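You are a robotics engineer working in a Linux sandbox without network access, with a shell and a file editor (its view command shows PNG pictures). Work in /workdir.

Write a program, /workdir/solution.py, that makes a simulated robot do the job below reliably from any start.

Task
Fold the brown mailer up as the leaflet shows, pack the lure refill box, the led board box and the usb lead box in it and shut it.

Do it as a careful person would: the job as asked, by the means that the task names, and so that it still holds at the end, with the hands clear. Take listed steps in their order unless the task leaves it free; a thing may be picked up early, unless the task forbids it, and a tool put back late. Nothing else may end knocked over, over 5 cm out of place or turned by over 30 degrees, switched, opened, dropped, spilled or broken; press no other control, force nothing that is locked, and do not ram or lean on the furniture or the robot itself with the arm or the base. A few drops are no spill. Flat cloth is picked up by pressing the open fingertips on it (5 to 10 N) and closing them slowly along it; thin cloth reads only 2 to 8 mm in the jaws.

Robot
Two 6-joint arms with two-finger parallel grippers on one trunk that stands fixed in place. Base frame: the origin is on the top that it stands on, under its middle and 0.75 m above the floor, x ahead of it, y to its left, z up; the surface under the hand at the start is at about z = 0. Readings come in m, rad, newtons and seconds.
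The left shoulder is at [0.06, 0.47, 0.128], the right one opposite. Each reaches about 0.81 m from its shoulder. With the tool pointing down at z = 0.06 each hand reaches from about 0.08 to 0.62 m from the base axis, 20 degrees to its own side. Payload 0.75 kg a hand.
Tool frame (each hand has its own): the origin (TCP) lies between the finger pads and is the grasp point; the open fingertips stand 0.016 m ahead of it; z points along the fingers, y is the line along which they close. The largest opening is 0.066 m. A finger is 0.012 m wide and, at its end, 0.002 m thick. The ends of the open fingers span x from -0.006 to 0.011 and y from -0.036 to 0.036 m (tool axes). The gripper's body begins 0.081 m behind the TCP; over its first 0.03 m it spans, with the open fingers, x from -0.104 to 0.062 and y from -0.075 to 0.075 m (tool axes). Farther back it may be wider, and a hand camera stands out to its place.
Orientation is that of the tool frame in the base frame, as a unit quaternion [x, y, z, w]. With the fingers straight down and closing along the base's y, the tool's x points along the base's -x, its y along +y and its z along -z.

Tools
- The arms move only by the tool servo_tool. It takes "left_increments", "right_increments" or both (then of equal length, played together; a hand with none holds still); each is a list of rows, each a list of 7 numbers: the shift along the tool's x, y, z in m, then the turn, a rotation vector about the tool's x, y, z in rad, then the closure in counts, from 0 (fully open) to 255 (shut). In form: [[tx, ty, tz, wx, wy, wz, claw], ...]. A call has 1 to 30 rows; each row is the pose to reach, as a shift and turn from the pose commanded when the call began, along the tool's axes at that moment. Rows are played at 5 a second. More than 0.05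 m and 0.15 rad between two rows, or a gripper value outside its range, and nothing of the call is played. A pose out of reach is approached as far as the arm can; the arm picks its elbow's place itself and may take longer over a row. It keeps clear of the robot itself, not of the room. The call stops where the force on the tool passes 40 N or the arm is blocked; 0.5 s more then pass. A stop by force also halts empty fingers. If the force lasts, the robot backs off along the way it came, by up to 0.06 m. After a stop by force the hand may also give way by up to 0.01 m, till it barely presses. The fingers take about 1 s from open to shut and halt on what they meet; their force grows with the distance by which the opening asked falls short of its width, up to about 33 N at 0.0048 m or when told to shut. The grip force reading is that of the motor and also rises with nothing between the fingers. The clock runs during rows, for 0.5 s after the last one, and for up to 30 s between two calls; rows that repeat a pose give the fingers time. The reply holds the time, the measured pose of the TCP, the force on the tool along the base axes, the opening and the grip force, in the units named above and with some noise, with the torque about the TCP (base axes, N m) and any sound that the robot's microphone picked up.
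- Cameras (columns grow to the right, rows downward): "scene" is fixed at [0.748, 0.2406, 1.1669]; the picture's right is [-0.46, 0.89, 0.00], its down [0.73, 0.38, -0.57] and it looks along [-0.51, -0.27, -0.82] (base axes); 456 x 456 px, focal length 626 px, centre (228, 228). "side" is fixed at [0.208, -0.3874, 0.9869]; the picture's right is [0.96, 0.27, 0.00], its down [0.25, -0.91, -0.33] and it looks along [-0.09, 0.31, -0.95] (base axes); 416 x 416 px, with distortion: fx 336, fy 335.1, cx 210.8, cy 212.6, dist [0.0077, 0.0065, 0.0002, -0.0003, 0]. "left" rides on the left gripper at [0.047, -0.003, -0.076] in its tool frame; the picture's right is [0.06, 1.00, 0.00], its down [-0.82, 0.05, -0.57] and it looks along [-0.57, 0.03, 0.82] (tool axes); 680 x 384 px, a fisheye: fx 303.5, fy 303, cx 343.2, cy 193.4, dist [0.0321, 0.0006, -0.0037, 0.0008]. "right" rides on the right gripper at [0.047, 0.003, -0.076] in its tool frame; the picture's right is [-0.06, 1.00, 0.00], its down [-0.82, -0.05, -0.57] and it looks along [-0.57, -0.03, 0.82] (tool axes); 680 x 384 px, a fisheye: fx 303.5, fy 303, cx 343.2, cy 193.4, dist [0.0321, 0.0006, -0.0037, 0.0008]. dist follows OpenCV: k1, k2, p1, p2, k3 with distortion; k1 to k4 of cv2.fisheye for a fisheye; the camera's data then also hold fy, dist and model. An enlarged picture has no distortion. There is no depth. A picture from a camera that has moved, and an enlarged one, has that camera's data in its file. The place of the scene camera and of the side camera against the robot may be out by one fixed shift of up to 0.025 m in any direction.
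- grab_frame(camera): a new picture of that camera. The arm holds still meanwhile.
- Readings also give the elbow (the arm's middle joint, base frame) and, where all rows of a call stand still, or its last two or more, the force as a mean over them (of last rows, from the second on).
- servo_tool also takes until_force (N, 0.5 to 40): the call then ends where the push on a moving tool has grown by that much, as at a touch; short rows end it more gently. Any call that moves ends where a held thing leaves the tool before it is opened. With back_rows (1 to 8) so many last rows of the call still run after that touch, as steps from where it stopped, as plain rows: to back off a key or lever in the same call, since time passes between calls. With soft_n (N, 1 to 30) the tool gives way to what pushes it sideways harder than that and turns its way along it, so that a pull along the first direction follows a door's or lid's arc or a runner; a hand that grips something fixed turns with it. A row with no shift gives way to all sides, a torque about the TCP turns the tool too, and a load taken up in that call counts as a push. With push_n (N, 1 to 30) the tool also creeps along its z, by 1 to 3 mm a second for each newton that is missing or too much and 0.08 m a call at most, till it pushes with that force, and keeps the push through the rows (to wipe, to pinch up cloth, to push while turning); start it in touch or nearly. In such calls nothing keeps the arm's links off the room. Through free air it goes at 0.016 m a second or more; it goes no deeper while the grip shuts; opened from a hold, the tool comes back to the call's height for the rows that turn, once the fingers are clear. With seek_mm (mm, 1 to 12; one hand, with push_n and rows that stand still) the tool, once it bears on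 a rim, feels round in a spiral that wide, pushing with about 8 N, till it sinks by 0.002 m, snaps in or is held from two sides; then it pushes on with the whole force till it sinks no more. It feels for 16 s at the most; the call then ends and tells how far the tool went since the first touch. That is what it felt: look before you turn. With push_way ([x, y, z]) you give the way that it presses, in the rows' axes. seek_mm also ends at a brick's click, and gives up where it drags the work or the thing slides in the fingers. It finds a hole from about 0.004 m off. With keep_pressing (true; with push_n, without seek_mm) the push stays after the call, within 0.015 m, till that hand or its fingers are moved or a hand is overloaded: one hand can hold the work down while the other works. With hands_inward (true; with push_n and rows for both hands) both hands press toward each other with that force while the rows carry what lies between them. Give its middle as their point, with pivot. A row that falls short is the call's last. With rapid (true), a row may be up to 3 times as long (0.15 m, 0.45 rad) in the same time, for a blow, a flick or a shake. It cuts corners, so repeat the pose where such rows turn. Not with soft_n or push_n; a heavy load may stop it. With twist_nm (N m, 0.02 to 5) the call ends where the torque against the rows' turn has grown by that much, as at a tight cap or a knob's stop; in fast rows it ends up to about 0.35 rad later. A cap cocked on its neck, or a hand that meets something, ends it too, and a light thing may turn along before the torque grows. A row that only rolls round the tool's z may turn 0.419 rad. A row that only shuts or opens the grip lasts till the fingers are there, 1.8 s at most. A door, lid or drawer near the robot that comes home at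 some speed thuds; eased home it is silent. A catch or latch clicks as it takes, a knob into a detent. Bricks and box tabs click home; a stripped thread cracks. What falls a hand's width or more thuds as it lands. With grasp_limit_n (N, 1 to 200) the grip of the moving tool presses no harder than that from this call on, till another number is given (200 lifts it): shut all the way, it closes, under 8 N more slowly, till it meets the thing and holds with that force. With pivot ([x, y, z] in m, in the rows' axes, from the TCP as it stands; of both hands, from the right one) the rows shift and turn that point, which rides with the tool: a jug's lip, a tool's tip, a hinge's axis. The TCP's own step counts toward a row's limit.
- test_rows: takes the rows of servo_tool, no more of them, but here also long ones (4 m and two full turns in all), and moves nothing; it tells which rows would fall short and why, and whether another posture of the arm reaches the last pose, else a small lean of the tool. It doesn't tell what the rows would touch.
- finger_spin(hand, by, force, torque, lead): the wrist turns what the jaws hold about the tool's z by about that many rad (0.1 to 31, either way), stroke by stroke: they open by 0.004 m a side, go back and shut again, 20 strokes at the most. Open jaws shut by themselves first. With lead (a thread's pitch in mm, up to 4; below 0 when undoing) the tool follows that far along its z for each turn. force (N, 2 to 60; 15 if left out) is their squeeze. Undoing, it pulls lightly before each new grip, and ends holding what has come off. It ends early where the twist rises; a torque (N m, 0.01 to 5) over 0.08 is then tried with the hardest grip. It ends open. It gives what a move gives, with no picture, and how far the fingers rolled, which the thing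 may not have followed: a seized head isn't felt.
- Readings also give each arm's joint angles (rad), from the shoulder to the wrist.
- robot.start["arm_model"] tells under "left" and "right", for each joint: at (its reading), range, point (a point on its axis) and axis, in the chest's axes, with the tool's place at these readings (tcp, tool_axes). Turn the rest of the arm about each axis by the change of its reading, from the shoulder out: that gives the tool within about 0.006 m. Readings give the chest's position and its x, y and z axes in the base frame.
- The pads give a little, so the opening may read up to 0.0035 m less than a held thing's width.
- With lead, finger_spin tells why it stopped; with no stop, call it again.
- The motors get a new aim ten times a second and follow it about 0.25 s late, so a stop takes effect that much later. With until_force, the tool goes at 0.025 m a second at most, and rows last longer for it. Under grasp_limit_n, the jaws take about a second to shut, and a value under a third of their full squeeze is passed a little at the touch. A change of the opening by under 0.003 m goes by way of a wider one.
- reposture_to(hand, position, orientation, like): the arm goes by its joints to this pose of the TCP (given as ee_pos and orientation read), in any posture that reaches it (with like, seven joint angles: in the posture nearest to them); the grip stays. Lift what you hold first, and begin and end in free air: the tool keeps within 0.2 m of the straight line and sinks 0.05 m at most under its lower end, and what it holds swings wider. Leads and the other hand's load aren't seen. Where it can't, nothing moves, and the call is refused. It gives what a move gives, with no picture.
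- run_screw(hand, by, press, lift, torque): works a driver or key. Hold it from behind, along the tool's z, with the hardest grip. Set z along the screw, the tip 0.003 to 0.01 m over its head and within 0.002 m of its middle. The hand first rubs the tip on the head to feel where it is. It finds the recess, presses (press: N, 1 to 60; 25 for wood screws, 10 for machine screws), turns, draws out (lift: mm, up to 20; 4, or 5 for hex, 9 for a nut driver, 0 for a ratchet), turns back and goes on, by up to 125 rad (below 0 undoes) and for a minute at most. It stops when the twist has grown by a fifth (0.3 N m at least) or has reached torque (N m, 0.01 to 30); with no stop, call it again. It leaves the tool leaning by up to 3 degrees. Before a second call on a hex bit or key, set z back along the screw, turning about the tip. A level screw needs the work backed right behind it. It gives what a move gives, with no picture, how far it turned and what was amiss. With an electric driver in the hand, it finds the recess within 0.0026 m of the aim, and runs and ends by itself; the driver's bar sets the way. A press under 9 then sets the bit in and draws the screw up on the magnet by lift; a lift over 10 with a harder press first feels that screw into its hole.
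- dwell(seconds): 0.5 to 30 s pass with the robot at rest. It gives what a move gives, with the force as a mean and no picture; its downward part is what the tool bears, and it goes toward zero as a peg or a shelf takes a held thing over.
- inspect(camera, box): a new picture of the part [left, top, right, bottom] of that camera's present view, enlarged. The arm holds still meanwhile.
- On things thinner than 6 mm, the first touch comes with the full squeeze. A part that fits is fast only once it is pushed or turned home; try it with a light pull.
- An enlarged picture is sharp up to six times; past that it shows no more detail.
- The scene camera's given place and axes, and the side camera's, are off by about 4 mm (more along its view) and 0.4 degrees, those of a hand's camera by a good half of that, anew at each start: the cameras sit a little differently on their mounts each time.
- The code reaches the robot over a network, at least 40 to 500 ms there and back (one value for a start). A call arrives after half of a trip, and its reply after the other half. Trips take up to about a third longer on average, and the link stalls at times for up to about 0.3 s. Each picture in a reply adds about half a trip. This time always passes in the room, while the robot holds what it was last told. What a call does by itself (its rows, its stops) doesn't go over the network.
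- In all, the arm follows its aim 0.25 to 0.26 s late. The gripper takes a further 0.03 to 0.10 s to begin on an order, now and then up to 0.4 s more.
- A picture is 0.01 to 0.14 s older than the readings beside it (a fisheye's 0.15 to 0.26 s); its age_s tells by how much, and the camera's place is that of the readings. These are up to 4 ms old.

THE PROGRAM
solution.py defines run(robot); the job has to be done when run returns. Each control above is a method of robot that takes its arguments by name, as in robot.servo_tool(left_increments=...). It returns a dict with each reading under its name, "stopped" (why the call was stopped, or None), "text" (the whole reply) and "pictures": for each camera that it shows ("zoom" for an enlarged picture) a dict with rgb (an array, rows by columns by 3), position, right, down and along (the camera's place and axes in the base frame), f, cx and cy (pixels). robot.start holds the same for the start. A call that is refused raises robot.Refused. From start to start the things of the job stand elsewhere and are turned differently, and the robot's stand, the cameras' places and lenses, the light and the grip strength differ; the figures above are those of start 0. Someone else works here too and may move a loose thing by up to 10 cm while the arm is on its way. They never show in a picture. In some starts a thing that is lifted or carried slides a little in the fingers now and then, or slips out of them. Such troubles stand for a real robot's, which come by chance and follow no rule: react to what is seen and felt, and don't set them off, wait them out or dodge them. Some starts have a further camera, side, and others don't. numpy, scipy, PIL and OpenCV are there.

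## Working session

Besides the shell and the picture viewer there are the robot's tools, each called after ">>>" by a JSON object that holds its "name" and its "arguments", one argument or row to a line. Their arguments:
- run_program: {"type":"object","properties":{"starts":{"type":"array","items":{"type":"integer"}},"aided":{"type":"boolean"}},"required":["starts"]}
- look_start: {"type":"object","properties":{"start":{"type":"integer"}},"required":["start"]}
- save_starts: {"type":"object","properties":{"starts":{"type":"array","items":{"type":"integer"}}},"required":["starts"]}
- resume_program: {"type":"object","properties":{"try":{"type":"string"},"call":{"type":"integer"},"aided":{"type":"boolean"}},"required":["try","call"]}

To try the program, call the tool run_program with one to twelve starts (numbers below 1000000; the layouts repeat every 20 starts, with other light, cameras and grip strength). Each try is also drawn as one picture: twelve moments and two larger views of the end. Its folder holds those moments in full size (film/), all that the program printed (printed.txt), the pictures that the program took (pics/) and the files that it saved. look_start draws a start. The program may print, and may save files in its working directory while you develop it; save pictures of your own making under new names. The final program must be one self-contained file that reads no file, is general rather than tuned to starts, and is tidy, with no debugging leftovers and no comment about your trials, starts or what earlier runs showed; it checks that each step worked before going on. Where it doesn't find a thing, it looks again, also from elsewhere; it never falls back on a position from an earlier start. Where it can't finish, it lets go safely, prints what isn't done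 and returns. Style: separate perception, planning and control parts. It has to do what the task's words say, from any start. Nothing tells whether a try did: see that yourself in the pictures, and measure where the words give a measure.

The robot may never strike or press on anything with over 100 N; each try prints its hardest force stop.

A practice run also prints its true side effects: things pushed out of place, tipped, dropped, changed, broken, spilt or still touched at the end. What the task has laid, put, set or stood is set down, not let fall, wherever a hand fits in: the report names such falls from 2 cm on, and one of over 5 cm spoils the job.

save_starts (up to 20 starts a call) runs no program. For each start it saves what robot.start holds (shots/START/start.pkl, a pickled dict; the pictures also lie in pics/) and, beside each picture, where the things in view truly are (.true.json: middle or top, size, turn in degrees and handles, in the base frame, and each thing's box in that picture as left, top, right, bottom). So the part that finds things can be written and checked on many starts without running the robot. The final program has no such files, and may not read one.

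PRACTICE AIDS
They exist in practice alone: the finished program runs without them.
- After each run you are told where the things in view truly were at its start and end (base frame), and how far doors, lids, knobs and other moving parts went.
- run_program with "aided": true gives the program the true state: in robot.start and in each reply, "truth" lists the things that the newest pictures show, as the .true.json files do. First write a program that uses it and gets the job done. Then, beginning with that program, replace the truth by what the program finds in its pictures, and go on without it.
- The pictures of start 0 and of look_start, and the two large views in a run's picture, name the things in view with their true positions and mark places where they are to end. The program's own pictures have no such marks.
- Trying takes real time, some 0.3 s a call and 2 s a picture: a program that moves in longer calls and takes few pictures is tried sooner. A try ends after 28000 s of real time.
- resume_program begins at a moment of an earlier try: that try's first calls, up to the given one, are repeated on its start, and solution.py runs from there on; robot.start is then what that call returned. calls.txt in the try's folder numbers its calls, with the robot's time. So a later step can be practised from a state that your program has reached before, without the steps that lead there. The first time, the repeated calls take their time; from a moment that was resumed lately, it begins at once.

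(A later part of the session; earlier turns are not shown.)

>>> {"name": "run_program", "arguments": {
  "starts": [21,26,27,29,30,32,33,34,35,37],
  "aided": true
}}

```text
start 21: the program ran to its end; ended at 183 s after 97 calls; force stops 1, the hardest at 40 N; side effects: none; picture: runs/053_start21/film.png
truly, at the start (base frame, m): brown mailer middle [0.091, -0.124, 0.002], turned 31.0 degrees; lure refill box middle [0.415, -0.066, 0.02], turned 2.0 degrees; brown mailer inside top [0.089, -0.12, 0.003], turned 31.0 degrees; led board box middle [0.407, 0.021, 0.02], turned 6.0 degrees; usb lead box middle [0.398, 0.109, 0.021], turned 9.0 degrees; spares board middle [0.407, 0.021, 0.006], turned 6.0 degrees; brown mailer right inner wall middle [0.259, -0.025, 0.002], turned to 0.0 degrees (shut 90.0, open 0.0); brown mailer right wall top middle [0.229, -0.042, 0.002], turned to 0.0 degrees (shut 90.0, open 0.0); brown mailer right outer wall middle [0.199, -0.06, 0.002], turned to -0.0 degrees (shut 90.0, open 0.0); brown mailer right back ear middle [0.146, 0.009, 0.002], turned to 0.0 degrees (shut 90.0, open 0.0); brown mailer right front ear middle [0.234, -0.14, 0.002], turned to -0.0 degrees (shut 90.0, open 0.0); brown mailer right lid wing middle [0.093, 0.08, 0.002], turned to 0.0 degrees (shut 90.0, open 0.0); brown mailer front wall middle [0.136, -0.199, 0.002], turned to 0.0 degrees (shut 90.0, open 0.0); brown mailer back wall middle [0.047, -0.048, 0.002], turned to -0.0 degrees (shut 90.0, open 0.0); brown mailer left front ear middle [0.036, -0.257, 0.002], turned to -0.0 degrees (shut 90.0, open 0.0); brown mailer lid middle [0.003, 0.026, 0.002], turned to -0.0 degrees (shut 90.0, open 0.0)
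truly, at the end (base frame, m): brown mailer middle [0.079, -0.101, 0.002], turned 29.0 degrees; lure refill box middle [0.415, -0.066, 0.02], turned 2.0 degrees; brown mailer inside top [0.077, -0.097, 0.003], turned 29.0 degrees; led board box middle [0.407, 0.021, 0.02], turned 6.0 degrees; usb lead box middle [0.398, 0.109, 0.021], turned 9.0 degrees; brown mailer left front ear middle [0.021, -0.233, 0.002], turned to 0.0 degrees (shut 90.0, open 0.0); brown mailer front wall middle [0.122, -0.177, 0.002], turned to 0.1 degrees (shut 90.0, open 0.0); brown mailer left outer wall middle [-0.03, -0.162, 0.002], turned to 0.1 degrees (shut 90.0, open 0.0); brown mailer left wall top middle [-0.06, -0.179, 0.002], turned to -0.0 degrees (shut 90.0, open 0.0); brown mailer left inner wall middle [-0.09, -0.196, 0.002], turned to -0.0 degrees (shut 90.0, open 0.0); mailer leaflet middle [-0.202, 0.162, 0.133], turned 45.0 degrees; brown mailer right lid wing middle [0.085, 0.103, 0.002], turned to 0.1 degrees (shut 90.0, open 0.0); brown mailer tuck flap middle [-0.047, 0.123, 0.002], turned to 0.0 degrees (shut 90.0, open 0.0); brown mailer right front ear middle [0.222, -0.12, 0.002], turned to 0.5 degrees (shut 90.0, open 0.0)
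truly, parts that move: brown mailer right inner wall turns from 90 (shut) to 0 (open) degrees: 0 at the start, -0.1 to 0 on the way, -0.1 at the end; brown mailer right wall top turns from 90 (shut) to 0 (open) degrees: 0 at the start, -0.1 to 0 on the way, -0.1 at the end; brown mailer right outer wall turns from 90 (shut) to 0 (open) degrees: -0 at the start, -0 to 0.4 on the way, 0.3 at the end; brown mailer right back ear turns from 90 (shut) to 0 (open) degrees: 0 at the start, 0 to 0 on the way, 0 at the end; brown mailer right front ear turns from 90 (shut) to 0 (open) degrees: -0 at the start, -0 to 0.5 on the way, 0.5 at the end; brown mailer right lid wing turns from 90 (shut) to 0 (open) degrees: 0 at the start, 0 to 0.1 on the way, 0.1 at the end; brown mailer front wall turns from 90 (shut) to 0 (open) degrees: 0 at the start, 0 to 0.4 on the way, 0.1 at the end; brown mailer back wall turns from 90 (shut) to 0 (open) degrees: -0 at the start, -0.1 to -0 on the way, -0.1 at the end

start 26: the program ran to its end; ended at 520 s after 235 calls; force stops 2, the hardest at 44 N; side effects: none; picture: runs/053_start26/film.png
truly, at the start (base frame, m): brown mailer middle [0.103, -0.186, 0.002], turned 52.0 degrees; lure refill box middle [0.114, 0.207, 0.02], turned -129.0 degrees; brown mailer inside top [0.099, -0.184, 0.003], turned 52.0 degrees; led board box middle [0.186, 0.156, 0.02], turned -126.0 degrees; usb lead box middle [0.257, 0.104, 0.021], turned -122.0 degrees; brown mailer right front ear middle [0.242, -0.149, 0.002], turned to -0.0 degrees (shut 90.0, open 0.0); spares board middle [0.186, 0.156, 0.006], turned -126.0 degrees; brown mailer right inner wall middle [0.222, -0.034, 0.002], turned to 0.0 degrees (shut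 90.0, open 0.0); brown mailer front wall middle [0.172, -0.24, 0.002], turned to 0.0 degrees (shut 90.0, open 0.0); brown mailer right wall top middle [0.201, -0.061, 0.002], turned to 0.0 degrees (shut 90.0, open 0.0); brown mailer right outer wall middle [0.18, -0.088, 0.002], turned to -0.0 degrees (shut 90.0, open 0.0); brown mailer right back ear middle [0.105, -0.042, 0.002], turned to 0.0 degrees (shut 90.0, open 0.0); brown mailer left front ear middle [0.1, -0.33, 0.002], turned to -0.0 degrees (shut 90.0, open 0.0); brown mailer right lid wing middle [0.03, 0.004, 0.002], turned to 0.0 degrees (shut 90.0, open 0.0); brown mailer back wall middle [0.033, -0.132, 0.002], turned to -0.0 degrees (shut 90.0, open 0.0); brown mailer left outer wall middle [0.025, -0.285, 0.002], turned to -0.0 degrees (shut 90.0, open 0.0)
truly, at the end (base frame, m): brown mailer middle [0.245, -0.141, 0.002], turned -49.0 degrees; lure refill box middle [0.114, 0.207, 0.02], turned -129.0 degrees; brown mailer inside top [0.248, -0.138, 0.003], turned -49.0 degrees; led board box middle [0.186, 0.156, 0.02], turned -126.0 degrees; usb lead box middle [0.257, 0.104, 0.021], turned -122.0 degrees; brown mailer right front ear middle [0.269, -0.273, 0.029], turned to -0.6 degrees (shut 90.0, open 0.0); brown mailer front wall middle [0.193, -0.186, 0.03], turned to 66.7 degrees (shut 90.0, open 0.0); brown mailer tuck flap middle [0.333, -0.065, 0.193], turned to 0.0 degrees (shut 90.0, open 0.0); brown mailer right lid wing middle [0.383, -0.161, 0.115], turned to 0.6 degrees (shut 90.0, open 0.0); brown mailer lid middle [0.314, -0.081, 0.114], turned to 0.4 degrees (shut 90.0, open 0.0); spares board middle [0.186, 0.156, 0.006], turned -126.0 degrees; brown mailer right back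 ear middle [0.336, -0.182, 0.038], turned to 89.5 degrees (shut 90.0, open 0.0); brown mailer left front ear middle [0.118, -0.099, 0.029], turned to -0.6 degrees (shut 90.0, open 0.0); brown mailer right outer wall middle [0.327, -0.235, 0.002], turned to 0.1 degrees (shut 90.0, open 0.0); brown mailer right wall top middle [0.35, -0.262, 0.002], turned to -1.2 degrees (shut 90.0, open 0.0); brown mailer left lid wing middle [0.245, -0.002, 0.115], turned to 0.7 degrees (shut 90.0, open 0.0)
truly, parts that move: brown mailer right front ear turns from 90 (shut) to 0 (open) degrees: -0 at the start, -5.4 to -0 on the way, -0.6 at the end; brown mailer right inner wall turns from 90 (shut) to 0 (open) degrees: 0 at the start, 0 to 2.7 on the way, 1.1 at the end; brown mailer front wall turns from 90 (shut) to 0 (open) degrees: 0 at the start, 0 to 137.5 on the way, 66.7 at the end; brown mailer right wall top turns from 90 (shut) to 0 (open) degrees: 0 at the start, -2.2 to 0.9 on the way, -1.2 at the end; brown mailer right outer wall turns from 90 (shut) to 0 (open) degrees: -0 at the start, -2.8 to 1.5 on the way, 0.1 at the end; brown mailer right back ear turns from 90 (shut) to 0 (open) degrees: 0 at the start, -57.2 to 164.5 on the way, 89.5 at the end; brown mailer left front ear turns from 90 (shut) to 0 (open) degrees: -0 at the start, -5.4 to -0 on the way, -0.6 at the end; brown mailer right lid wing turns from 90 (shut) to 0 (open) degrees: 0 at the start, 0 to 1.2 on the way, 0.6 at the end

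start 27: the program ran to its end; ended at 104 s after 52 calls; force stops 0; side effects: none; picture: runs/053_start27/film.png
truly, at the start (base frame, m): brown mailer middle [0.073, -0.231, 0.002], turned 20.0 degrees; lure refill box middle [0.295, 0.182, 0.02], turned 127.0 degrees; brown mailer inside top [0.072, -0.227, 0.003], turned 20.0 degrees; led board box middle [0.228, 0.125, 0.02], turned 131.0 degrees; usb lead box middle [0.161, 0.068, 0.021], turned 134.0 degrees; spares board middle [0.228, 0.125, 0.006], turned 131.0 degrees; brown mailer right inner wall middle [0.255, -0.165, 0.002], turned to 0.0 degrees (shut 90.0, open 0.0); brown mailer right lid wing middle [0.112, -0.031, 0.002], turned to 0.0 degrees (shut 90.0, open 0.0); brown mailer right back ear middle [0.152, -0.11, 0.002], turned to 0.0 degrees (shut 90.0, open 0.0); brown mailer right wall top middle [0.223, -0.176, 0.002], turned to 0.0 degrees (shut 90.0, open 0.0); brown mailer right front ear middle [0.21, -0.273, 0.002], turned to -0.0 degrees (shut 90.0, open 0.0); brown mailer right outer wall middle [0.19, -0.188, 0.002], turned to -0.0 degrees (shut 90.0, open 0.0); brown mailer front wall middle [0.103, -0.313, 0.002], turned to 0.0 degrees (shut 90.0, open 0.0); brown mailer lid middle [0.014, -0.067, 0.002], turned to -0.0 degrees (shut 90.0, open 0.0); brown mailer back wall middle [0.043, -0.148, 0.002], turned to -0.0 degrees (shut 90.0, open 0.0); brown mailer tuck flap middle [-0.015, 0.011, 0.002], turned to -0.0 degrees (shut 90.0, open 0.0)
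truly, at the end (base frame, m): brown mailer middle [0.073, -0.231, 0.002], turned 20.0 degrees; lure refill box middle [0.295, 0.182, 0.02], turned 127.0 degrees; brown mailer inside top [0.072, -0.227, 0.003], turned 20.0 degrees; led board box middle [0.228, 0.125, 0.02], turned 131.0 degrees; usb lead box middle [0.161, 0.068, 0.021], turned 134.0 degrees; brown mailer front wall middle [0.103, -0.313, 0.002], turned to 0.0 degrees (shut 90.0, open 0.0); brown mailer left front ear middle [-0.006, -0.351, 0.002], turned to -0.0 degrees (shut 90.0, open 0.0); brown mailer left outer wall middle [-0.045, -0.273, 0.002], turned to -0.0 degrees (shut 90.0, open 0.0); brown mailer left wall top middle [-0.077, -0.285, 0.002], turned to 0.0 degrees (shut 90.0, open 0.0); brown mailer right front ear middle [0.21, -0.273, 0.002], turned to -0.0 degrees (shut 90.0, open 0.0); brown mailer back wall middle [0.043, -0.148, 0.002], turned to -0.0 degrees (shut 90.0, open 0.0); brown mailer left inner wall middle [-0.11, -0.297, 0.002], turned to 0.0 degrees (shut 90.0, open 0.0); brown mailer right outer wall middle [0.19, -0.188, 0.002], turned to -0.0 degrees (shut 90.0, open 0.0); brown mailer left back ear middle [-0.065, -0.188, 0.002], turned to 0.0 degrees (shut 90.0, open 0.0); brown mailer right wall top middle [0.223, -0.176, 0.002], turned to 0.0 degrees (shut 90.0, open 0.0); brown mailer right back ear middle [0.152, -0.11, 0.002], turned to 0.0 degrees (shut 90.0, open 0.0)
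truly, parts that move: brown mailer right inner wall turns from 90 (shut) to 0 (open) degrees: 0 at the start, 0 to 0 on the way, 0 at the end; brown mailer right lid wing turns from 90 (shut) to 0 (open) degrees: 0 at the start, 0 to 0 on the way, 0 at the end; brown mailer right back ear turns from 90 (shut) to 0 (open) degrees: 0 at the start, 0 to 0 on the way, 0 at the end; brown mailer right wall top turns from 90 (shut) to 0 (open) degrees: 0 at the start, 0 to 0 on the way, 0 at the end; brown mailer right front ear turns from 90 (shut) to 0 (open) degrees: -0 at the start, -0 to -0 on the way, -0 at the end; brown mailer right outer wall turns from 90 (shut) to 0 (open) degrees: -0 at the start, -0 to -0 on the way, -0 at the end; brown mailer front wall turns from 90 (shut) to 0 (open) degrees: 0 at the start, 0 to 0 on the way, 0 at the end; brown mailer lid turns from 90 (shut) to 0 (open) degrees: -0 at the start, -0 to -0 on the way, -0 at the end

start 29: the program ran to its end; ended at 1523 s after 458 calls; force stops 3, the hardest at 48 N; side effects: none; picture: runs/053_start29/film.png
truly, at the start (base frame, m): brown mailer middle [0.167, 0.085, 0.002], turned -85.0 degrees; lure refill box middle [0.265, -0.399, 0.02], turned 10.0 degrees; brown mailer inside top [0.171, 0.085, 0.003], turned -85.0 degrees; led board box middle [0.244, -0.313, 0.02], turned 14.0 degrees; usb lead box middle [0.223, -0.228, 0.021], turned 17.0 degrees; spares board middle [0.244, -0.313, 0.006], turned 14.0 degrees; brown mailer left lid wing middle [0.333, 0.204, 0.002], turned to 0.0 degrees (shut 90.0, open 0.0); brown mailer left back ear middle [0.244, 0.207, 0.002], turned to 0.0 degrees (shut 90.0, open 0.0); brown mailer left inner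 wall middle [0.151, 0.278, 0.002], turned to 0.0 degrees (shut 90.0, open 0.0); brown mailer right inner wall middle [0.183, -0.109, 0.002], turned to 0.0 degrees (shut 90.0, open 0.0); brown mailer left wall top middle [0.154, 0.244, 0.002], turned to 0.0 degrees (shut 90.0, open 0.0); brown mailer left outer wall middle [0.157, 0.209, 0.002], turned to -0.0 degrees (shut 90.0, open 0.0); brown mailer right wall top middle [0.181, -0.075, 0.002], turned to 0.0 degrees (shut 90.0, open 0.0)
truly, at the end (base frame, m): brown mailer middle [0.268, -0.009, 0.002], turned 54.0 degrees; lure refill box middle [0.265, -0.006, 0.011], turned -36.0 degrees; brown mailer inside top [0.265, -0.007, 0.003], turned 54.0 degrees; led board box middle [0.264, -0.004, 0.027], turned -36.0 degrees; usb lead box middle [0.223, -0.228, 0.021], turned 17.0 degrees; brown mailer tuck flap middle [0.206, 0.035, 0.201], turned to -0.0 degrees (shut 90.0, open 0.0); brown mailer left lid wing middle [0.152, -0.055, 0.119], turned to 1.0 degrees (shut 90.0, open 0.0); spares board middle [0.244, -0.313, 0.006], turned 14.0 degrees; brown mailer right lid wing middle [0.282, 0.088, 0.122], turned to 77.4 degrees (shut 90.0, open 0.0); brown mailer left wall top middle [0.216, -0.082, 0.065], turned to 81.4 degrees (shut 90.0, open 0.0); brown mailer lid middle [0.213, 0.031, 0.119], turned to -0.0 degrees (shut 90.0, open 0.0); brown mailer left front ear middle [0.242, -0.101, 0.032], turned to 89.5 degrees (shut 90.0, open 0.0); brown mailer left outer wall middle [0.214, -0.085, 0.033], turned to 89.6 degrees (shut 90.0, open 0.0); brown mailer left inner wall middle [0.218, -0.079, 0.035], turned to 97.9 degrees (shut 90.0, open 0.0); brown mailer left back ear middle [0.188, -0.062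, 0.034], turned to 89.5 degrees (shut 90.0, open 0.0)
truly, parts that move: brown mailer left lid wing turns from 90 (shut) to 0 (open) degrees: 0 at the start, -0.5 to 7.9 on the way, 1 at the end; brown mailer left back ear turns from 90 (shut) to 0 (open) degrees: 0 at the start, -42.3 to 166 on the way, 89.5 at the end; brown mailer left inner wall turns from 90 (shut) to 0 (open) degrees: 0 at the start, -0.1 to 110.2 on the way, 97.9 at the end; brown mailer right inner wall turns from 90 (shut) to 0 (open) degrees: 0 at the start, -0.3 to 108.4 on the way, 98.7 at the end; brown mailer left wall top turns from 90 (shut) to 0 (open) degrees: 0 at the start, -0.1 to 99.2 on the way, 81.4 at the end; brown mailer left outer wall turns from 90 (shut) to 0 (open) degrees: -0 at the start, -2.2 to 90.4 on the way, 89.6 at the end; brown mailer right wall top turns from 90 (shut) to 0 (open) degrees: 0 at the start, -1.1 to 91.9 on the way, 80.6 at the end; brown mailer left front ear turns from 90 (shut) to 0 (open) degrees: -0 at the start, -10.1 to 142.5 on the way, 89.5 at the end

start 30: the program ran to its end; ended at 1537 s after 534 calls; force stops 2, the hardest at 48 N; side effects: none; picture: runs/053_start30/film.png
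truly, at the start (base frame, m): brown mailer middle [0.044, -0.201, 0.002], turned 79.0 degrees; lure refill box middle [0.188, 0.105, 0.02], turned 21.0 degrees; brown mailer inside top [0.04, -0.2, 0.003], turned 79.0 degrees; led board box middle [0.151, 0.185, 0.02], turned 25.0 degrees; usb lead box middle [0.114, 0.264, 0.021], turned 28.0 degrees; spares board middle [0.151, 0.185, 0.006], turned 25.0 degrees; brown mailer right front ear middle [0.152, -0.105, 0.002], turned to -0.0 degrees (shut 90.0, open 0.0); brown mailer front wall middle [0.13, -0.218, 0.002], turned to 0.0 degrees (shut 90.0, open 0.0); brown mailer right inner wall middle [0.082, -0.011, 0.002], turned to 0.0 degrees (shut 90.0, open 0.0); brown mailer right outer wall middle [0.069, -0.078, 0.002], turned to -0.0 degrees (shut 90.0, open 0.0); brown mailer right wall top middle [0.076, -0.044, 0.002], turned to 0.0 degrees (shut 90.0, open 0.0); brown mailer left front ear middle [0.107, -0.331, 0.002], turned to -0.0 degrees (shut 90.0, open 0.0); brown mailer left outer wall middle [0.02, -0.324, 0.002], turned to -0.0 degrees (shut 90.0, open 0.0); brown mailer right back ear middle [-0.018, -0.071, 0.002], turned to 0.0 degrees (shut 90.0, open 0.0); brown mailer back wall middle [-0.042, -0.184, 0.002], turned to -0.0 degrees (shut 90.0, open 0.0); brown mailer left wall top middle [0.013, -0.358, 0.002], turned to 0.0 degrees (shut 90.0, open 0.0)
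truly, at the end (base frame, m): brown mailer middle [0.216, -0.131, 0.002], turned 97.0 degrees; lure refill box middle [0.181, 0.111, 0.02], turned 20.0 degrees; brown mailer inside top [0.212, -0.131, 0.003], turned 97.0 degrees; led board box middle [0.146, 0.192, 0.02], turned 23.0 degrees; usb lead box middle [0.111, 0.272, 0.021], turned 27.0 degrees; brown mailer tuck flap middle [0.136, -0.14, 0.201], turned to -0.0 degrees (shut 90.0, open 0.0); brown mailer left lid wing middle [0.159, -0.243, 0.119], turned to 0.9 degrees (shut 90.0, open 0.0); brown mailer lid middle [0.146, -0.139, 0.119], turned to -1.4 degrees (shut 90.0, open 0.0); brown mailer left wall top middle [0.226, -0.22, 0.065], turned to 80.4 degrees (shut 90.0, open 0.0); brown mailer left back ear middle [0.192, -0.224, 0.034], turned to 89.5 degrees (shut 90.0, open 0.0); brown mailer left outer wall middle [0.226, -0.224, 0.033], turned to 89.6 degrees (shut 90.0, open 0.0); brown mailer left inner wall middle [0.225, -0.217, 0.035], turned to 98.9 degrees (shut 90.0, open 0.0); brown mailer right lid wing middle [0.157, -0.046, 0.122], turned to 66.4 degrees (shut 90.0, open 0.0); brown mailer left front ear middle [0.258, -0.217, 0.032], turned to 89.5 degrees (shut 90.0, open 0.0); brown mailer back wall middle [0.156, -0.138, 0.033], turned to 84.2 degrees (shut 90.0, open 0.0); spares board middle [0.146, 0.192, 0.006], turned 23.0 degrees
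truly, parts that move: brown mailer right front ear turns from 90 (shut) to 0 (open) degrees: -0 at the start, -5.2 to 172 on the way, 89.5 at the end; brown mailer front wall turns from 90 (shut) to 0 (open) degrees: 0 at the start, 0 to 137.4 on the way, 88.6 at the end; brown mailer right inner wall turns from 90 (shut) to 0 (open) degrees: 0 at the start, -6.1 to 108.9 on the way, 99.1 at the end; brown mailer right outer wall turns from 90 (shut) to 0 (open) degrees: -0 at the start, -0.1 to 91.3 on the way, 89.6 at the end; brown mailer right wall top turns from 90 (shut) to 0 (open) degrees: 0 at the start, -0.9 to 91.3 on the way, 80.1 at the end; brown mailer left front ear turns from 90 (shut) to 0 (open) degrees: -0 at the start, -5.2 to 168 on the way, 89.5 at the end; brown mailer left outer wall turns from 90 (shut) to 0 (open) degrees: -0 at the start, -0.5 to 90.4 on the way, 89.6 at the end; brown mailer right back ear turns from 90 (shut) to 0 (open) degrees: 0 at the start, -40.5 to 161.1 on the way, 89.5 at the end

start 32: the program ran to its end; ended at 1293 s after 571 calls; force stops 4, the hardest at 40 N; side effects: none; picture: runs/053_start32/film.png
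truly, at the start (base frame, m): brown mailer middle [0.172, 0.097, 0.002], turned -118.0 degrees; lure refill box middle [0.183, -0.223, 0.02], turned 96.0 degrees; brown mailer inside top [0.176, 0.095, 0.003], turned -118.0 degrees; led board box middle [0.096, -0.238, 0.02], turned 100.0 degrees; usb lead box middle [0.009, -0.252, 0.021], turned 103.0 degrees; brown mailer left inner wall middle [0.265, 0.268, 0.002], turned to 0.0 degrees (shut 90.0, open 0.0); brown mailer left wall top middle [0.248, 0.238, 0.002], turned to 0.0 degrees (shut 90.0, open 0.0); brown mailer left outer wall middle [0.232, 0.207, 0.002], turned to -0.0 degrees (shut 90.0, open 0.0); brown mailer left back ear middle [0.303, 0.157, 0.002], turned to 0.0 degrees (shut 90.0, open 0.0); brown mailer left front ear middle [0.151, 0.24, 0.002], turned to -0.0 degrees (shut 90.0, open 0.0); spares board middle [0.096, -0.238, 0.006], turned 100.0 degrees; brown mailer left lid wing middle [0.376, 0.107, 0.002], turned to 0.0 degrees (shut 90.0, open 0.0); brown mailer right lid wing middle [0.276, -0.078, 0.002], turned to 0.0 degrees (shut 90.0, open 0.0)
truly, at the end (base frame, m): brown mailer middle [0.288, 0.063, 0.002], turned 129.0 degrees; lure refill box middle [0.284, 0.061, 0.011], turned 39.0 degrees; brown mailer inside top [0.285, 0.061, 0.003], turned 129.0 degrees; led board box middle [0.285, 0.06, 0.027], turned 40.0 degrees; usb lead box middle [0.283, 0.059, 0.044], turned 40.0 degrees; brown mailer right inner wall middle [0.185, 0.189, 0.075], turned to 1.1 degrees (shut 90.0, open 0.0); brown mailer right wall top middle [0.2, 0.171, 0.05], turned to 1.1 degrees (shut 90.0, open 0.0); spares board middle [0.096, -0.238, 0.006], turned 100.0 degrees; brown mailer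 right outer wall middle [0.215, 0.153, 0.024], turned to 46.1 degrees (shut 90.0, open 0.0); brown mailer right front ear middle [0.26, 0.153, 0.034], turned to 96.5 degrees (shut 90.0, open 0.0); brown mailer right lid wing middle [0.237, 0.124, 0.039], turned to 96.3 degrees (shut 90.0, open 0.0); brown mailer right back ear middle [0.207, 0.114, 0.031], turned to 87.3 degrees (shut 90.0, open 0.0); brown mailer lid middle [0.288, 0.063, 0.062], turned to 91.2 degrees (shut 90.0, open 0.0)
truly, parts that move: brown mailer left inner wall turns from 90 (shut) to 0 (open) degrees: 0 at the start, -0.1 to 110.1 on the way, 96.9 at the end; brown mailer left wall top turns from 90 (shut) to 0 (open) degrees: 0 at the start, -0.2 to 97.9 on the way, 82.4 at the end; brown mailer left outer wall turns from 90 (shut) to 0 (open) degrees: -0 at the start, -12.4 to 90.4 on the way, 89.6 at the end; brown mailer left back ear turns from 90 (shut) to 0 (open) degrees: 0 at the start, -36.6 to 162.6 on the way, 89.5 at the end; brown mailer left front ear turns from 90 (shut) to 0 (open) degrees: -0 at the start, -1.4 to 171.6 on the way, 89.6 at the end; brown mailer left lid wing turns from 90 (shut) to 0 (open) degrees: 0 at the start, -3.8 to 164.9 on the way, 98.5 at the end; brown mailer right lid wing turns from 90 (shut) to 0 (open) degrees: 0 at the start, -1.5 to 162.9 on the way, 96.3 at the end; brown mailer front wall turns from 90 (shut) to 0 (open) degrees: 0 at the start, 0 to 135.1 on the way, 83.4 at the end

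start 33: the program ran to its end; ended at 681 s after 315 calls; force stops 4, the hardest at 46 N; side effects: none; picture: runs/053_start33/film.png
truly, at the start (base frame, m): brown mailer middle [0.075, -0.229, 0.002], turned 18.0 degrees; lure refill box middle [0.137, 0.162, 0.02], turned -113.0 degrees; brown mailer inside top [0.074, -0.226, 0.003], turned 18.0 degrees; led board box middle [0.22, 0.132, 0.02], turned -109.0 degrees; usb lead box middle [0.303, 0.103, 0.021], turned -106.0 degrees; spares board middle [0.22, 0.132, 0.006], turned -109.0 degrees; brown mailer right front ear middle [0.212, -0.276, 0.002], turned to -0.0 degrees (shut 90.0, open 0.0); brown mailer right inner wall middle [0.26, -0.169, 0.002], turned to 0.0 degrees (shut 90.0, open 0.0); brown mailer right wall top middle [0.227, -0.18, 0.002], turned to 0.0 degrees (shut 90.0, open 0.0); brown mailer right outer wall middle [0.194, -0.191, 0.002], turned to -0.0 degrees (shut 90.0, open 0.0); brown mailer right lid wing middle [0.121, -0.031, 0.002], turned to 0.0 degrees (shut 90.0, open 0.0); brown mailer right back ear middle [0.158, -0.111, 0.002], turned to 0.0 degrees (shut 90.0, open 0.0); brown mailer front wall middle [0.103, -0.313, 0.002], turned to 0.0 degrees (shut 90.0, open 0.0); brown mailer lid middle [0.021, -0.064, 0.002], turned to -0.0 degrees (shut 90.0, open 0.0); brown mailer tuck flap middle [-0.005, 0.015, 0.002], turned to -0.0 degrees (shut 90.0, open 0.0); brown mailer back wall middle [0.048, -0.146, 0.002], turned to -0.0 degrees (shut 90.0, open 0.0)
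truly, at the end (base frame, m): brown mailer middle [0.396, -0.623, -0.675], turned -65.0 degrees; lure refill box middle [0.137, 0.162, 0.02], turned -113.0 degrees; brown mailer inside top [0.392, -0.625, -0.676], turned -65.0 degrees; led board box middle [0.22, 0.132, 0.02], turned -109.0 degrees; usb lead box middle [0.303, 0.103, 0.021], turned -106.0 degrees; spares board middle [0.22, 0.132, 0.006], turned -109.0 degrees
truly, parts that move: brown mailer right front ear turns from 90 (shut) to 0 (open) degrees: -0 at the start, -5.2 to 1 on the way, -1.3 at the end; brown mailer right inner wall turns from 90 (shut) to 0 (open) degrees: 0 at the start, 0 to 1 on the way, 0.8 at the end; brown mailer right wall top turns from 90 (shut) to 0 (open) degrees: 0 at the start, -0.1 to 0.9 on the way, 0.3 at the end; brown mailer right outer wall turns from 90 (shut) to 0 (open) degrees: -0 at the start, -14.2 to 0.5 on the way, 0.5 at the end; brown mailer right lid wing turns from 90 (shut) to 0 (open) degrees: 0 at the start, 0 to 1.2 on the way, 1.1 at the end; brown mailer right back ear turns from 90 (shut) to 0 (open) degrees: 0 at the start, 0 to 0.9 on the way, 0.8 at the end; brown mailer front wall turns from 90 (shut) to 0 (open) degrees: 0 at the start, 0 to 123.7 on the way, 52 at the end; brown mailer lid turns from 90 (shut) to 0 (open) degrees: -0 at the start, -0.2 to 8.7 on the way, -0.2 at the end

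start 34: the program ran to its end; ended at 1282 s after 460 calls; force stops 6, the hardest at 45 N; side effects: none; picture: runs/053_start34/film.png
truly, at the start (base frame, m): brown mailer middle [0.223, 0.141, 0.002], turned -104.0 degrees; lure refill box middle [0.394, -0.308, 0.02], turned 24.0 degrees; brown mailer inside top [0.227, 0.14, 0.003], turned -104.0 degrees; led board box middle [0.354, -0.23, 0.02], turned 27.0 degrees; usb lead box middle [0.314, -0.152, 0.021], turned 31.0 degrees; spares board middle [0.354, -0.23, 0.006], turned 27.0 degrees; brown mailer lid middle [0.392, 0.099, 0.002], turned to -0.0 degrees (shut 90.0, open 0.0); brown mailer back wall middle [0.309, 0.12, 0.002], turned to -0.0 degrees (shut 90.0, open 0.0); brown mailer right lid wing middle [0.368, -0.003, 0.002], turned to 0.0 degrees (shut 90.0, open 0.0); brown mailer right back ear middle [0.28, 0.009, 0.002], turned to 0.0 degrees (shut 90.0, open 0.0); brown mailer tuck flap middle [0.473, 0.08, 0.002], turned to -0.0 degrees (shut 90.0, open 0.0); brown mailer right outer wall middle [0.193, 0.02, 0.002], turned to -0.0 degrees (shut 90.0, open 0.0); brown mailer left lid wing middle [0.418, 0.201, 0.002], turned to 0.0 degrees (shut 90.0, open 0.0); brown mailer left back ear middle [0.335, 0.232, 0.002], turned to 0.0 degrees (shut 90.0, open 0.0); brown mailer right wall top middle [0.185, -0.014, 0.002], turned to 0.0 degrees (shut 90.0, open 0.0); mailer leaflet middle [0.605, 0.056, 0.133], turned -92.0 degrees
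truly, at the end (base frame, m): brown mailer middle [0.252, 0.037, 0.002], turned 51.0 degrees; lure refill box middle [0.394, -0.308, 0.02], turned 24.0 degrees; brown mailer inside top [0.249, 0.039, 0.003], turned 51.0 degrees; led board box middle [0.354, -0.23, 0.02], turned 27.0 degrees; usb lead box middle [0.314, -0.152, 0.021], turned 31.0 degrees; brown mailer tuck flap middle [0.193, 0.085, 0.201], turned to 0.0 degrees (shut 90.0, open 0.0); brown mailer right lid wing middle [0.272, 0.133, 0.121], turned to 77.3 degrees (shut 90.0, open 0.0); brown mailer lid middle [0.199, 0.08, 0.119], turned to 0.2 degrees (shut 90.0, open 0.0); brown mailer left lid wing middle [0.133, -0.002, 0.119], turned to 1.1 degrees (shut 90.0, open 0.0); brown mailer left wall top middle [0.195, -0.033, 0.065], turned to 79.8 degrees (shut 90.0, open 0.0); brown mailer right wall top middle [0.309, 0.107, 0.065], turned to 80.5 degrees (shut 90.0, open 0.0); brown mailer right back ear middle [0.282, 0.128, 0.034], turned to 89.5 degrees (shut 90.0, open 0.0); brown mailer back wall middle [0.206, 0.074, 0.033], turned to 84.3 degrees (shut 90.0, open 0.0); brown mailer left front ear middle [0.22, -0.053, 0.032], turned to 89.5 degrees (shut 90.0, open 0.0); spares board middle [0.354, -0.23, 0.006], turned 27.0 degrees
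truly, parts that move: brown mailer lid turns from 90 (shut) to 0 (open) degrees: -0 at the start, -1.4 to 7.8 on the way, 0.2 at the end; brown mailer back wall turns from 90 (shut) to 0 (open) degrees: -0 at the start, -0.3 to 151.3 on the way, 84.3 at the end; brown mailer right lid wing turns from 90 (shut) to 0 (open) degrees: 0 at the start, -0.5 to 110.4 on the way, 77.3 at the end; brown mailer right back ear turns from 90 (shut) to 0 (open) degrees: 0 at the start, -41.4 to 159.6 on the way, 89.5 at the end; brown mailer tuck flap turns from 90 (shut) to 0 (open) degrees: -0 at the start, -0 to -0 on the way, 0 at the end; brown mailer right outer wall turns from 90 (shut) to 0 (open) degrees: -0 at the start, -0.3 to 90.5 on the way, 89.6 at the end; brown mailer left lid wing turns from 90 (shut) to 0 (open) degrees: 0 at the start, 0 to 1.8 on the way, 1.1 at the end; brown mailer left back ear turns from 90 (shut) to 0 (open) degrees: 0 at the start, -38.1 to 159.4 on the way, 89.5 at the end

start 35: the program ran to its end; ended at 234 s after 139 calls; force stops 6, the hardest at 54 N; side effects: none; picture: runs/053_start35/film.png
truly, at the start (base frame, m): brown mailer middle [0.077, -0.215, 0.002], turned 10.0 degrees; lure refill box middle [0.349, 0.145, 0.02], turned -141.0 degrees; brown mailer inside top [0.076, -0.211, 0.003], turned 10.0 degrees; led board box middle [0.409, 0.08, 0.02], turned -137.0 degrees; usb lead box middle [0.468, 0.016, 0.021], turned -134.0 degrees; spares board middle [0.409, 0.08, 0.006], turned -137.0 degrees; brown mailer right lid wing middle [0.151, -0.024, 0.002], turned to 0.0 degrees (shut 90.0, open 0.0); brown mailer right back ear middle [0.175, -0.11, 0.002], turned to 0.0 degrees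 (shut 90.0, open 0.0); brown mailer right inner wall middle [0.268, -0.181, 0.002], turned to 0.0 degrees (shut 90.0, open 0.0); brown mailer right wall top middle [0.234, -0.187, 0.002], turned to 0.0 degrees (shut 90.0, open 0.0); brown mailer right front ear middle [0.205, -0.28, 0.002], turned to -0.0 degrees (shut 90.0, open 0.0); brown mailer right outer wall middle [0.2, -0.193, 0.002], turned to -0.0 degrees (shut 90.0, open 0.0); brown mailer lid middle [0.047, -0.043, 0.002], turned to -0.0 degrees (shut 90.0, open 0.0); brown mailer tuck flap middle [0.033, 0.039, 0.002], turned to -0.0 degrees (shut 90.0, open 0.0); brown mailer front wall middle [0.092, -0.301, 0.002], turned to 0.0 degrees (shut 90.0, open 0.0); brown mailer back wall middle [0.062, -0.128, 0.002], turned to -0.0 degrees (shut 90.0, open 0.0)
truly, at the end (base frame, m): brown mailer middle [0.061, -0.126, 0.002], turned 14.0 degrees; lure refill box middle [0.349, 0.145, 0.02], turned -141.0 degrees; brown mailer inside top [0.06, -0.122, 0.003], turned 14.0 degrees; led board box middle [0.409, 0.08, 0.02], turned -137.0 degrees; usb lead box middle [0.468, 0.016, 0.021], turned -134.0 degrees; brown mailer front wall middle [0.082, -0.211, 0.002], turned to 0.0 degrees (shut 90.0, open 0.0); brown mailer left front ear middle [-0.029, -0.238, 0.002], turned to 0.0 degrees (shut 90.0, open 0.0); mailer leaflet middle [-0.176, 0.17, 0.133], turned 48.0 degrees; brown mailer right front ear middle [0.194, -0.182, 0.002], turned to 0.3 degrees (shut 90.0, open 0.0); brown mailer left outer wall middle [-0.06, -0.156, 0.002], turned to 0.0 degrees (shut 90.0, open 0.0); brown mailer left wall top middle [-0.094, -0.164, 0.002], turned to 0.0 degrees (shut 90.0, open 0.0); brown mailer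 tuck flap middle [-0.001, 0.124, 0.002], turned to 0.0 degrees (shut 90.0, open 0.0); brown mailer left inner wall middle [-0.127, -0.173, 0.002], turned to -0.0 degrees (shut 90.0, open 0.0); brown mailer right outer wall middle [0.183, -0.096, 0.002], turned to 0.1 degrees (shut 90.0, open 0.0)
truly, parts that move: brown mailer right lid wing turns from 90 (shut) to 0 (open) degrees: 0 at the start, 0 to 0.1 on the way, 0.1 at the end; brown mailer right back ear turns from 90 (shut) to 0 (open) degrees: 0 at the start, 0 to 0.2 on the way, 0.2 at the end; brown mailer right inner wall turns from 90 (shut) to 0 (open) degrees: 0 at the start, 0 to 0 on the way, -0 at the end; brown mailer right wall top turns from 90 (shut) to 0 (open) degrees: 0 at the start, -0.1 to 0 on the way, -0 at the end; brown mailer right front ear turns from 90 (shut) to 0 (open) degrees: -0 at the start, -0 to 0.3 on the way, 0.3 at the end; brown mailer right outer wall turns from 90 (shut) to 0 (open) degrees: -0 at the start, -0 to 0.2 on the way, 0.1 at the end; brown mailer lid turns from 90 (shut) to 0 (open) degrees: -0 at the start, -0 to -0 on the way, 0 at the end; brown mailer tuck flap turns from 90 (shut) to 0 (open) degrees: -0 at the start, -0 to -0 on the way, 0 at the end

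start 37: the program ran to its end; ended at 559 s after 274 calls; force stops 2, the hardest at 42 N; side effects: none; picture: runs/053_start37/film.png
truly, at the start (base frame, m): brown mailer middle [0.159, 0.157, 0.002], turned -81.0 degrees; lure refill box middle [0.175, -0.261, 0.02], turned -74.0 degrees; brown mailer inside top [0.163, 0.158, 0.003], turned -81.0 degrees; led board box middle [0.258, -0.232, 0.02], turned -71.0 degrees; usb lead box middle [0.341, -0.202, 0.021], turned -67.0 degrees; brown mailer right lid wing middle [0.347, 0.079, 0.002], turned to 0.0 degrees (shut 90.0, open 0.0); brown mailer right back ear middle [0.262, 0.056, 0.002], turned to 0.0 degrees (shut 90.0, open 0.0); brown mailer lid middle [0.331, 0.183, 0.002], turned to -0.0 degrees (shut 90.0, open 0.0); spares board middle [0.258, -0.232, 0.006], turned -71.0 degrees; brown mailer tuck flap middle [0.413, 0.196, 0.002], turned to -0.0 degrees (shut 90.0, open 0.0); brown mailer back wall middle [0.246, 0.17, 0.002], turned to -0.0 degrees (shut 90.0, open 0.0); mailer leaflet middle [0.58, 0.014, 0.133], turned -86.0 degrees; brown mailer right outer wall middle [0.177, 0.033, 0.002], turned to -0.0 degrees (shut 90.0, open 0.0); brown mailer right wall top middle [0.183, -0.001, 0.002], turned to 0.0 degrees (shut 90.0, open 0.0); brown mailer right inner wall middle [0.188, -0.035, 0.002], turned to 0.0 degrees (shut 90.0, open 0.0); brown mailer left lid wing middle [0.316, 0.287, 0.002], turned to 0.0 degrees (shut 90.0, open 0.0)
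truly, at the end (base frame, m): brown mailer middle [0.141, 0.162, 0.002], turned -11.0 degrees; lure refill box middle [0.175, -0.261, 0.02], turned -74.0 degrees; brown mailer inside top [0.142, 0.166, 0.003], turned -11.0 degrees; led board box middle [0.258, -0.232, 0.02], turned -71.0 degrees; usb lead box middle [0.341, -0.202, 0.021], turned -67.0 degrees; brown mailer tuck flap middle [0.173, 0.332, 0.165], turned to 0.1 degrees (shut 90.0, open 0.0); brown mailer left lid wing middle [0.061, 0.297, 0.103], turned to 21.8 degrees (shut 90.0, open 0.0); brown mailer lid middle [0.164, 0.285, 0.098], turned to -0.3 degrees (shut 90.0, open 0.0); brown mailer right lid wing middle [0.268, 0.265, 0.098], turned to 1.0 degrees (shut 90.0, open 0.0); brown mailer left back ear middle [0.059, 0.232, 0.04], turned to 81.3 degrees (shut 90.0, open 0.0); brown mailer back wall middle [0.155, 0.236, 0.027], turned to 54.8 degrees (shut 90.0, open 0.0); brown mailer right back ear middle [0.238, 0.198, 0.041], turned to 94.2 degrees (shut 90.0, open 0.0); brown mailer left front ear middle [0.046, 0.134, 0.039], turned to 92.4 degrees (shut 90.0, open 0.0); brown mailer left outer wall middle [0.019, 0.185, 0.002], turned to 0.3 degrees (shut 90.0, open 0.0); brown mailer left wall top middle [-0.016, 0.191, 0.002], turned to -0.1 degrees (shut 90.0, open 0.0); brown mailer front wall middle [0.129, 0.094, 0.03], turned to 66.9 degrees (shut 90.0, open 0.0)
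truly, parts that move: brown mailer right lid wing turns from 90 (shut) to 0 (open) degrees: 0 at the start, 0 to 1.2 on the way, 1 at the end; brown mailer right back ear turns from 90 (shut) to 0 (open) degrees: 0 at the start, -8.6 to 171.5 on the way, 94.2 at the end; brown mailer lid turns from 90 (shut) to 0 (open) degrees: -0 at the start, -0.3 to 8.5 on the way, -0.3 at the end; brown mailer tuck flap turns from 90 (shut) to 0 (open) degrees: -0 at the start, -0 to 0.1 on the way, 0.1 at the end; brown mailer back wall turns from 90 (shut) to 0 (open) degrees: -0 at the start, -0.1 to 139.9 on the way, 54.8 at the end; brown mailer right outer wall turns from 90 (shut) to 0 (open) degrees: -0 at the start, -0.2 to 0.5 on the way, 0.1 at the end; brown mailer right wall top turns from 90 (shut) to 0 (open) degrees: 0 at the start, -0.2 to 2.2 on the way, 1 at the end; brown mailer right inner wall turns from 90 (shut) to 0 (open) degrees: 0 at the start, -0.1 to 0.8 on the way, 0 at the end
```

```bash
cd /workdir; sort -k3 -n my/mem.txt | tail -1; for s in 21 27 35; do echo "#### $s"; W=150 ./lg 053 $s | grep -v "anchor\|find the" | sed 's/(the readings.*//' | tail -n 32; done
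```

```text
Mem:            3984        2138        1296          13         792        1846
#### 21
[48] set+grip r tip [40.1 18.2  1.9] err [-1.5 -2.  -1.2] F [-1.  0. 20.] op 0.1
  [52] glance sh0.98 mv [-3.1 10.6 -0.9] FW~0
 plan ('lift', 'front') 0.43 R:alo=-62,asi=0,fli=-1 2s
  [54] glance sh0.97 mv [ 0.1 -0.1 -0.1]
[57] grip r tip [ 61.2 -78.8   0.6] err [-2.5 -3.  -2.2] F [ 5. -1. 23.] op 59.5
[58] raise r tip [ 59.7 -70.    0.6] err [-3.9  5.4 -3.4] F [ -4. -11.  21.] op 58.4
[59] fold r tip [ 60.9 -50.7  18.2] err [ -2.9  13.5 -11.9] F [-0.  3. 19.] op 42.3
  [62] glance sh0.98 mv [-0.4 23.9  0.1] FW~2
==  call 62 t=123 cpu=19 @13:41:48 |  | [90, -116, 2] 30 t0
 slide L:x=40,y=20,azi=0,lea=0,rol=240 [  96.9 -114.2   29.8] -> [ 116.9 -134.2   29.8] 2
  [65] glance sh1.00 mv [-1.6 -1.2  0.2]
[67] set+grip l tip [39.4 21.2  1.7] err [0.5 2.7 0.1] F [ 1.  1. 14.] op 0.0
  [71] glance sh0.98 mv [-7.2  8.2 -0.9] FW~1
 plan ('lift', 'front') 0.58 R:alo=-62,asi=0,fli=-1 2s
  [74] glance sh0.97 mv [ 1.   1.1 -0.3]
[77] grip r tip [ 64.3 -80.7   0.7] err [ 0.5 -5.1 -0.9] F [ 6. -2. 24.] op 60.1
[78] raise r tip [ 62.  -63.3   0.1] err [-1.8 11.7 -2.7] F [ -4. -13.  22.] op 59.5
   TEXT 79 ['stopped in row 8 (right hand): the force on the tool passed its limit at 40 N 
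[79] fold STOPPED r tip [ 61.2 -55.4   3. ] err [0. 0. 0.] F [2. 2. 5.] op 65.7
  [82] NO sh0.08 mv [-1.9  0.6  1.2] BAD FW=13/0 FW~90 TF~90 LFE~90 LIW~90
  [87] seen sh0.97 mv [-5.5 36.3  0.9] FW~1
==  call 87 t=164 cpu=23 @13:42:53 |  | [79, -101, 2] 29 t0
Held up: the arms cannot get at the mailer to lift the front.
  [90] seen sh0.98 mv [ 0.1  1.  -0. ]
Held up: the arms cannot get at the mailer to lift the front.
  [93] seen sh0.98 mv [0.1 0.  0. ]
Held up: the arms cannot get at the mailer to lift the front.
  [96] seen sh0.98 mv [-0.2 -0.1 -0. ]
Held up: the arms cannot get at the mailer to lift the front.
Not done: fold up the mailer's walls; pack the lure refill box; pack the led board box; pack the usb lead box; shut the mailer.
    snap 97 |  | [79, -101, 2] 29 t0
== END  call 97 t=164 cpu=37 @13:43:33 |  | [79, -101, 2] 29 t0
#### 27
  [42] glance sh0.94 mv [-0.1  0.2  0. ]
  calibrated True [  73.4 -234.8   19.6] [7, 7, 1, 1]
== cal call 42 t=84 cpu=16 @13:40:14 |  | [73, -231, 2] 20 t0
Held up: the arms cannot get at the mailer to lift the front.
  [45] seen sh0.95 mv [-0.1  0.2  0. ]
Held up: the arms cannot get at the mailer to lift the front.
  [48] seen sh0.95 mv [ 0.  -0.1 -0. ]
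Held up: the arms cannot get at the mailer to lift the front.
  [51] seen sh0.95 mv [-0.  0.  0.]
Held up: the arms cannot get at the mailer to lift the front.
Not done: fold up the mailer's walls; pack the lure refill box; pack the led board box; pack the usb lead box; shut the mailer.
    snap 52 |  | [73, -231, 2] 20 t0
== END  call 52 t=84 cpu=25 @13:40:54 |  | [73, -231, 2] 20 t0
#### 35
  [98] glance sh0.97 mv [ 2.2  0.1 -0.6] FW~2
==  call 98 t=154 cpu=24 @13:42:25 |  | [72, -162, 2] 12 t0
 plan ('lift', 'front') 1.68 R:alo=-62,asi=-16,fli=-1 0s
  [101] glance sh0.98 mv [ 3.3  1.3 -0.9]
[104] grip r tip [ 64.1 -75.9   0.7] err [ 0.1 -0.3 -2. ] F [ 0. -2. 15.] op 58.7
[105] raise r tip [ 65.6 -72.2   1.9] err [ 1.5  3.2 -2. ] F [-4. -5.  8.] op 56.7
[106] fold r tip [ 64.  -61.   22.1] err [ 0.1  4.  -8.8] F [-2. -5.  1.] op 43.8
  [109] glance sh0.97 mv [-1.4 16.   1.9] FW~2
==  call 109 t=180 cpu=25 @13:43:05 |  | [66, -144, 2] 13 t0
 plan ('lift', 'front') 1.54 R:alo=-62,asi=0,fli=1 0s
  [111] glance sh0.90 mv [-4.6  0.5  0.9]
   TEXT 113 ['stopped in row 5 (right hand): the force on the tool passed its limit at 47 N 
[113] set STOPPED r tip [ 60.1 -95.1   2.5] err [0. 0. 0.] F [2. 7. 3.] op 63.5
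  [116] glance sh0.97 mv [ 1.5  1.2 -1. ] FW~2
==  call 116 t=190 cpu=26 @13:43:18 |  | [66, -144, 2] 13 t0
 plan ('lift', 'front') 1.56 R:alo=-62,asi=-16,fli=-1 0s
  [119] glance sh1.00 mv [ 1.8  0.4 -0.4]
[122] grip r tip [ 64.6 -78.2   1. ] err [ 0.6 -2.5 -1.2] F [-0. -3. 25.] op 55.6
[123] raise r tip [ 66.1 -73.9   1.2] err [ 2.1  1.6 -2.1] F [-2. -8. 14.] op 54.2
[124] fold r tip [ 65.8 -58.6  20.7] err [ 1.9  6.7 -9.6] F [-0. -3.  6.] op 42.4
  [127] glance sh0.98 mv [ 0.1 16.8  1.4] FW~2
==  call 127 t=216 cpu=27 @13:43:58 |  | [61, -126, 2] 14 t0
Held up: the arms cannot get at the mailer to lift the front.
  [132] seen sh0.90 mv [-3.1  1.7 -0. ]
Held up: the arms cannot get at the mailer to lift the front.
  [135] seen sh0.90 mv [-0.1  0.1  0. ]
Held up: the arms cannot get at the mailer to lift the front.
  [138] seen sh0.91 mv [-0.  0.  0.]
Held up: the arms cannot get at the mailer to lift the front.
Not done: fold up the mailer's walls; pack the lure refill box; pack the led board box; pack the usb lead box; shut the mailer.
    snap 139 |  | [61, -126, 2] 14 t0
== END  call 139 t=223 cpu=39 @13:44:38 |  | [61, -126, 2] 14 t0
```

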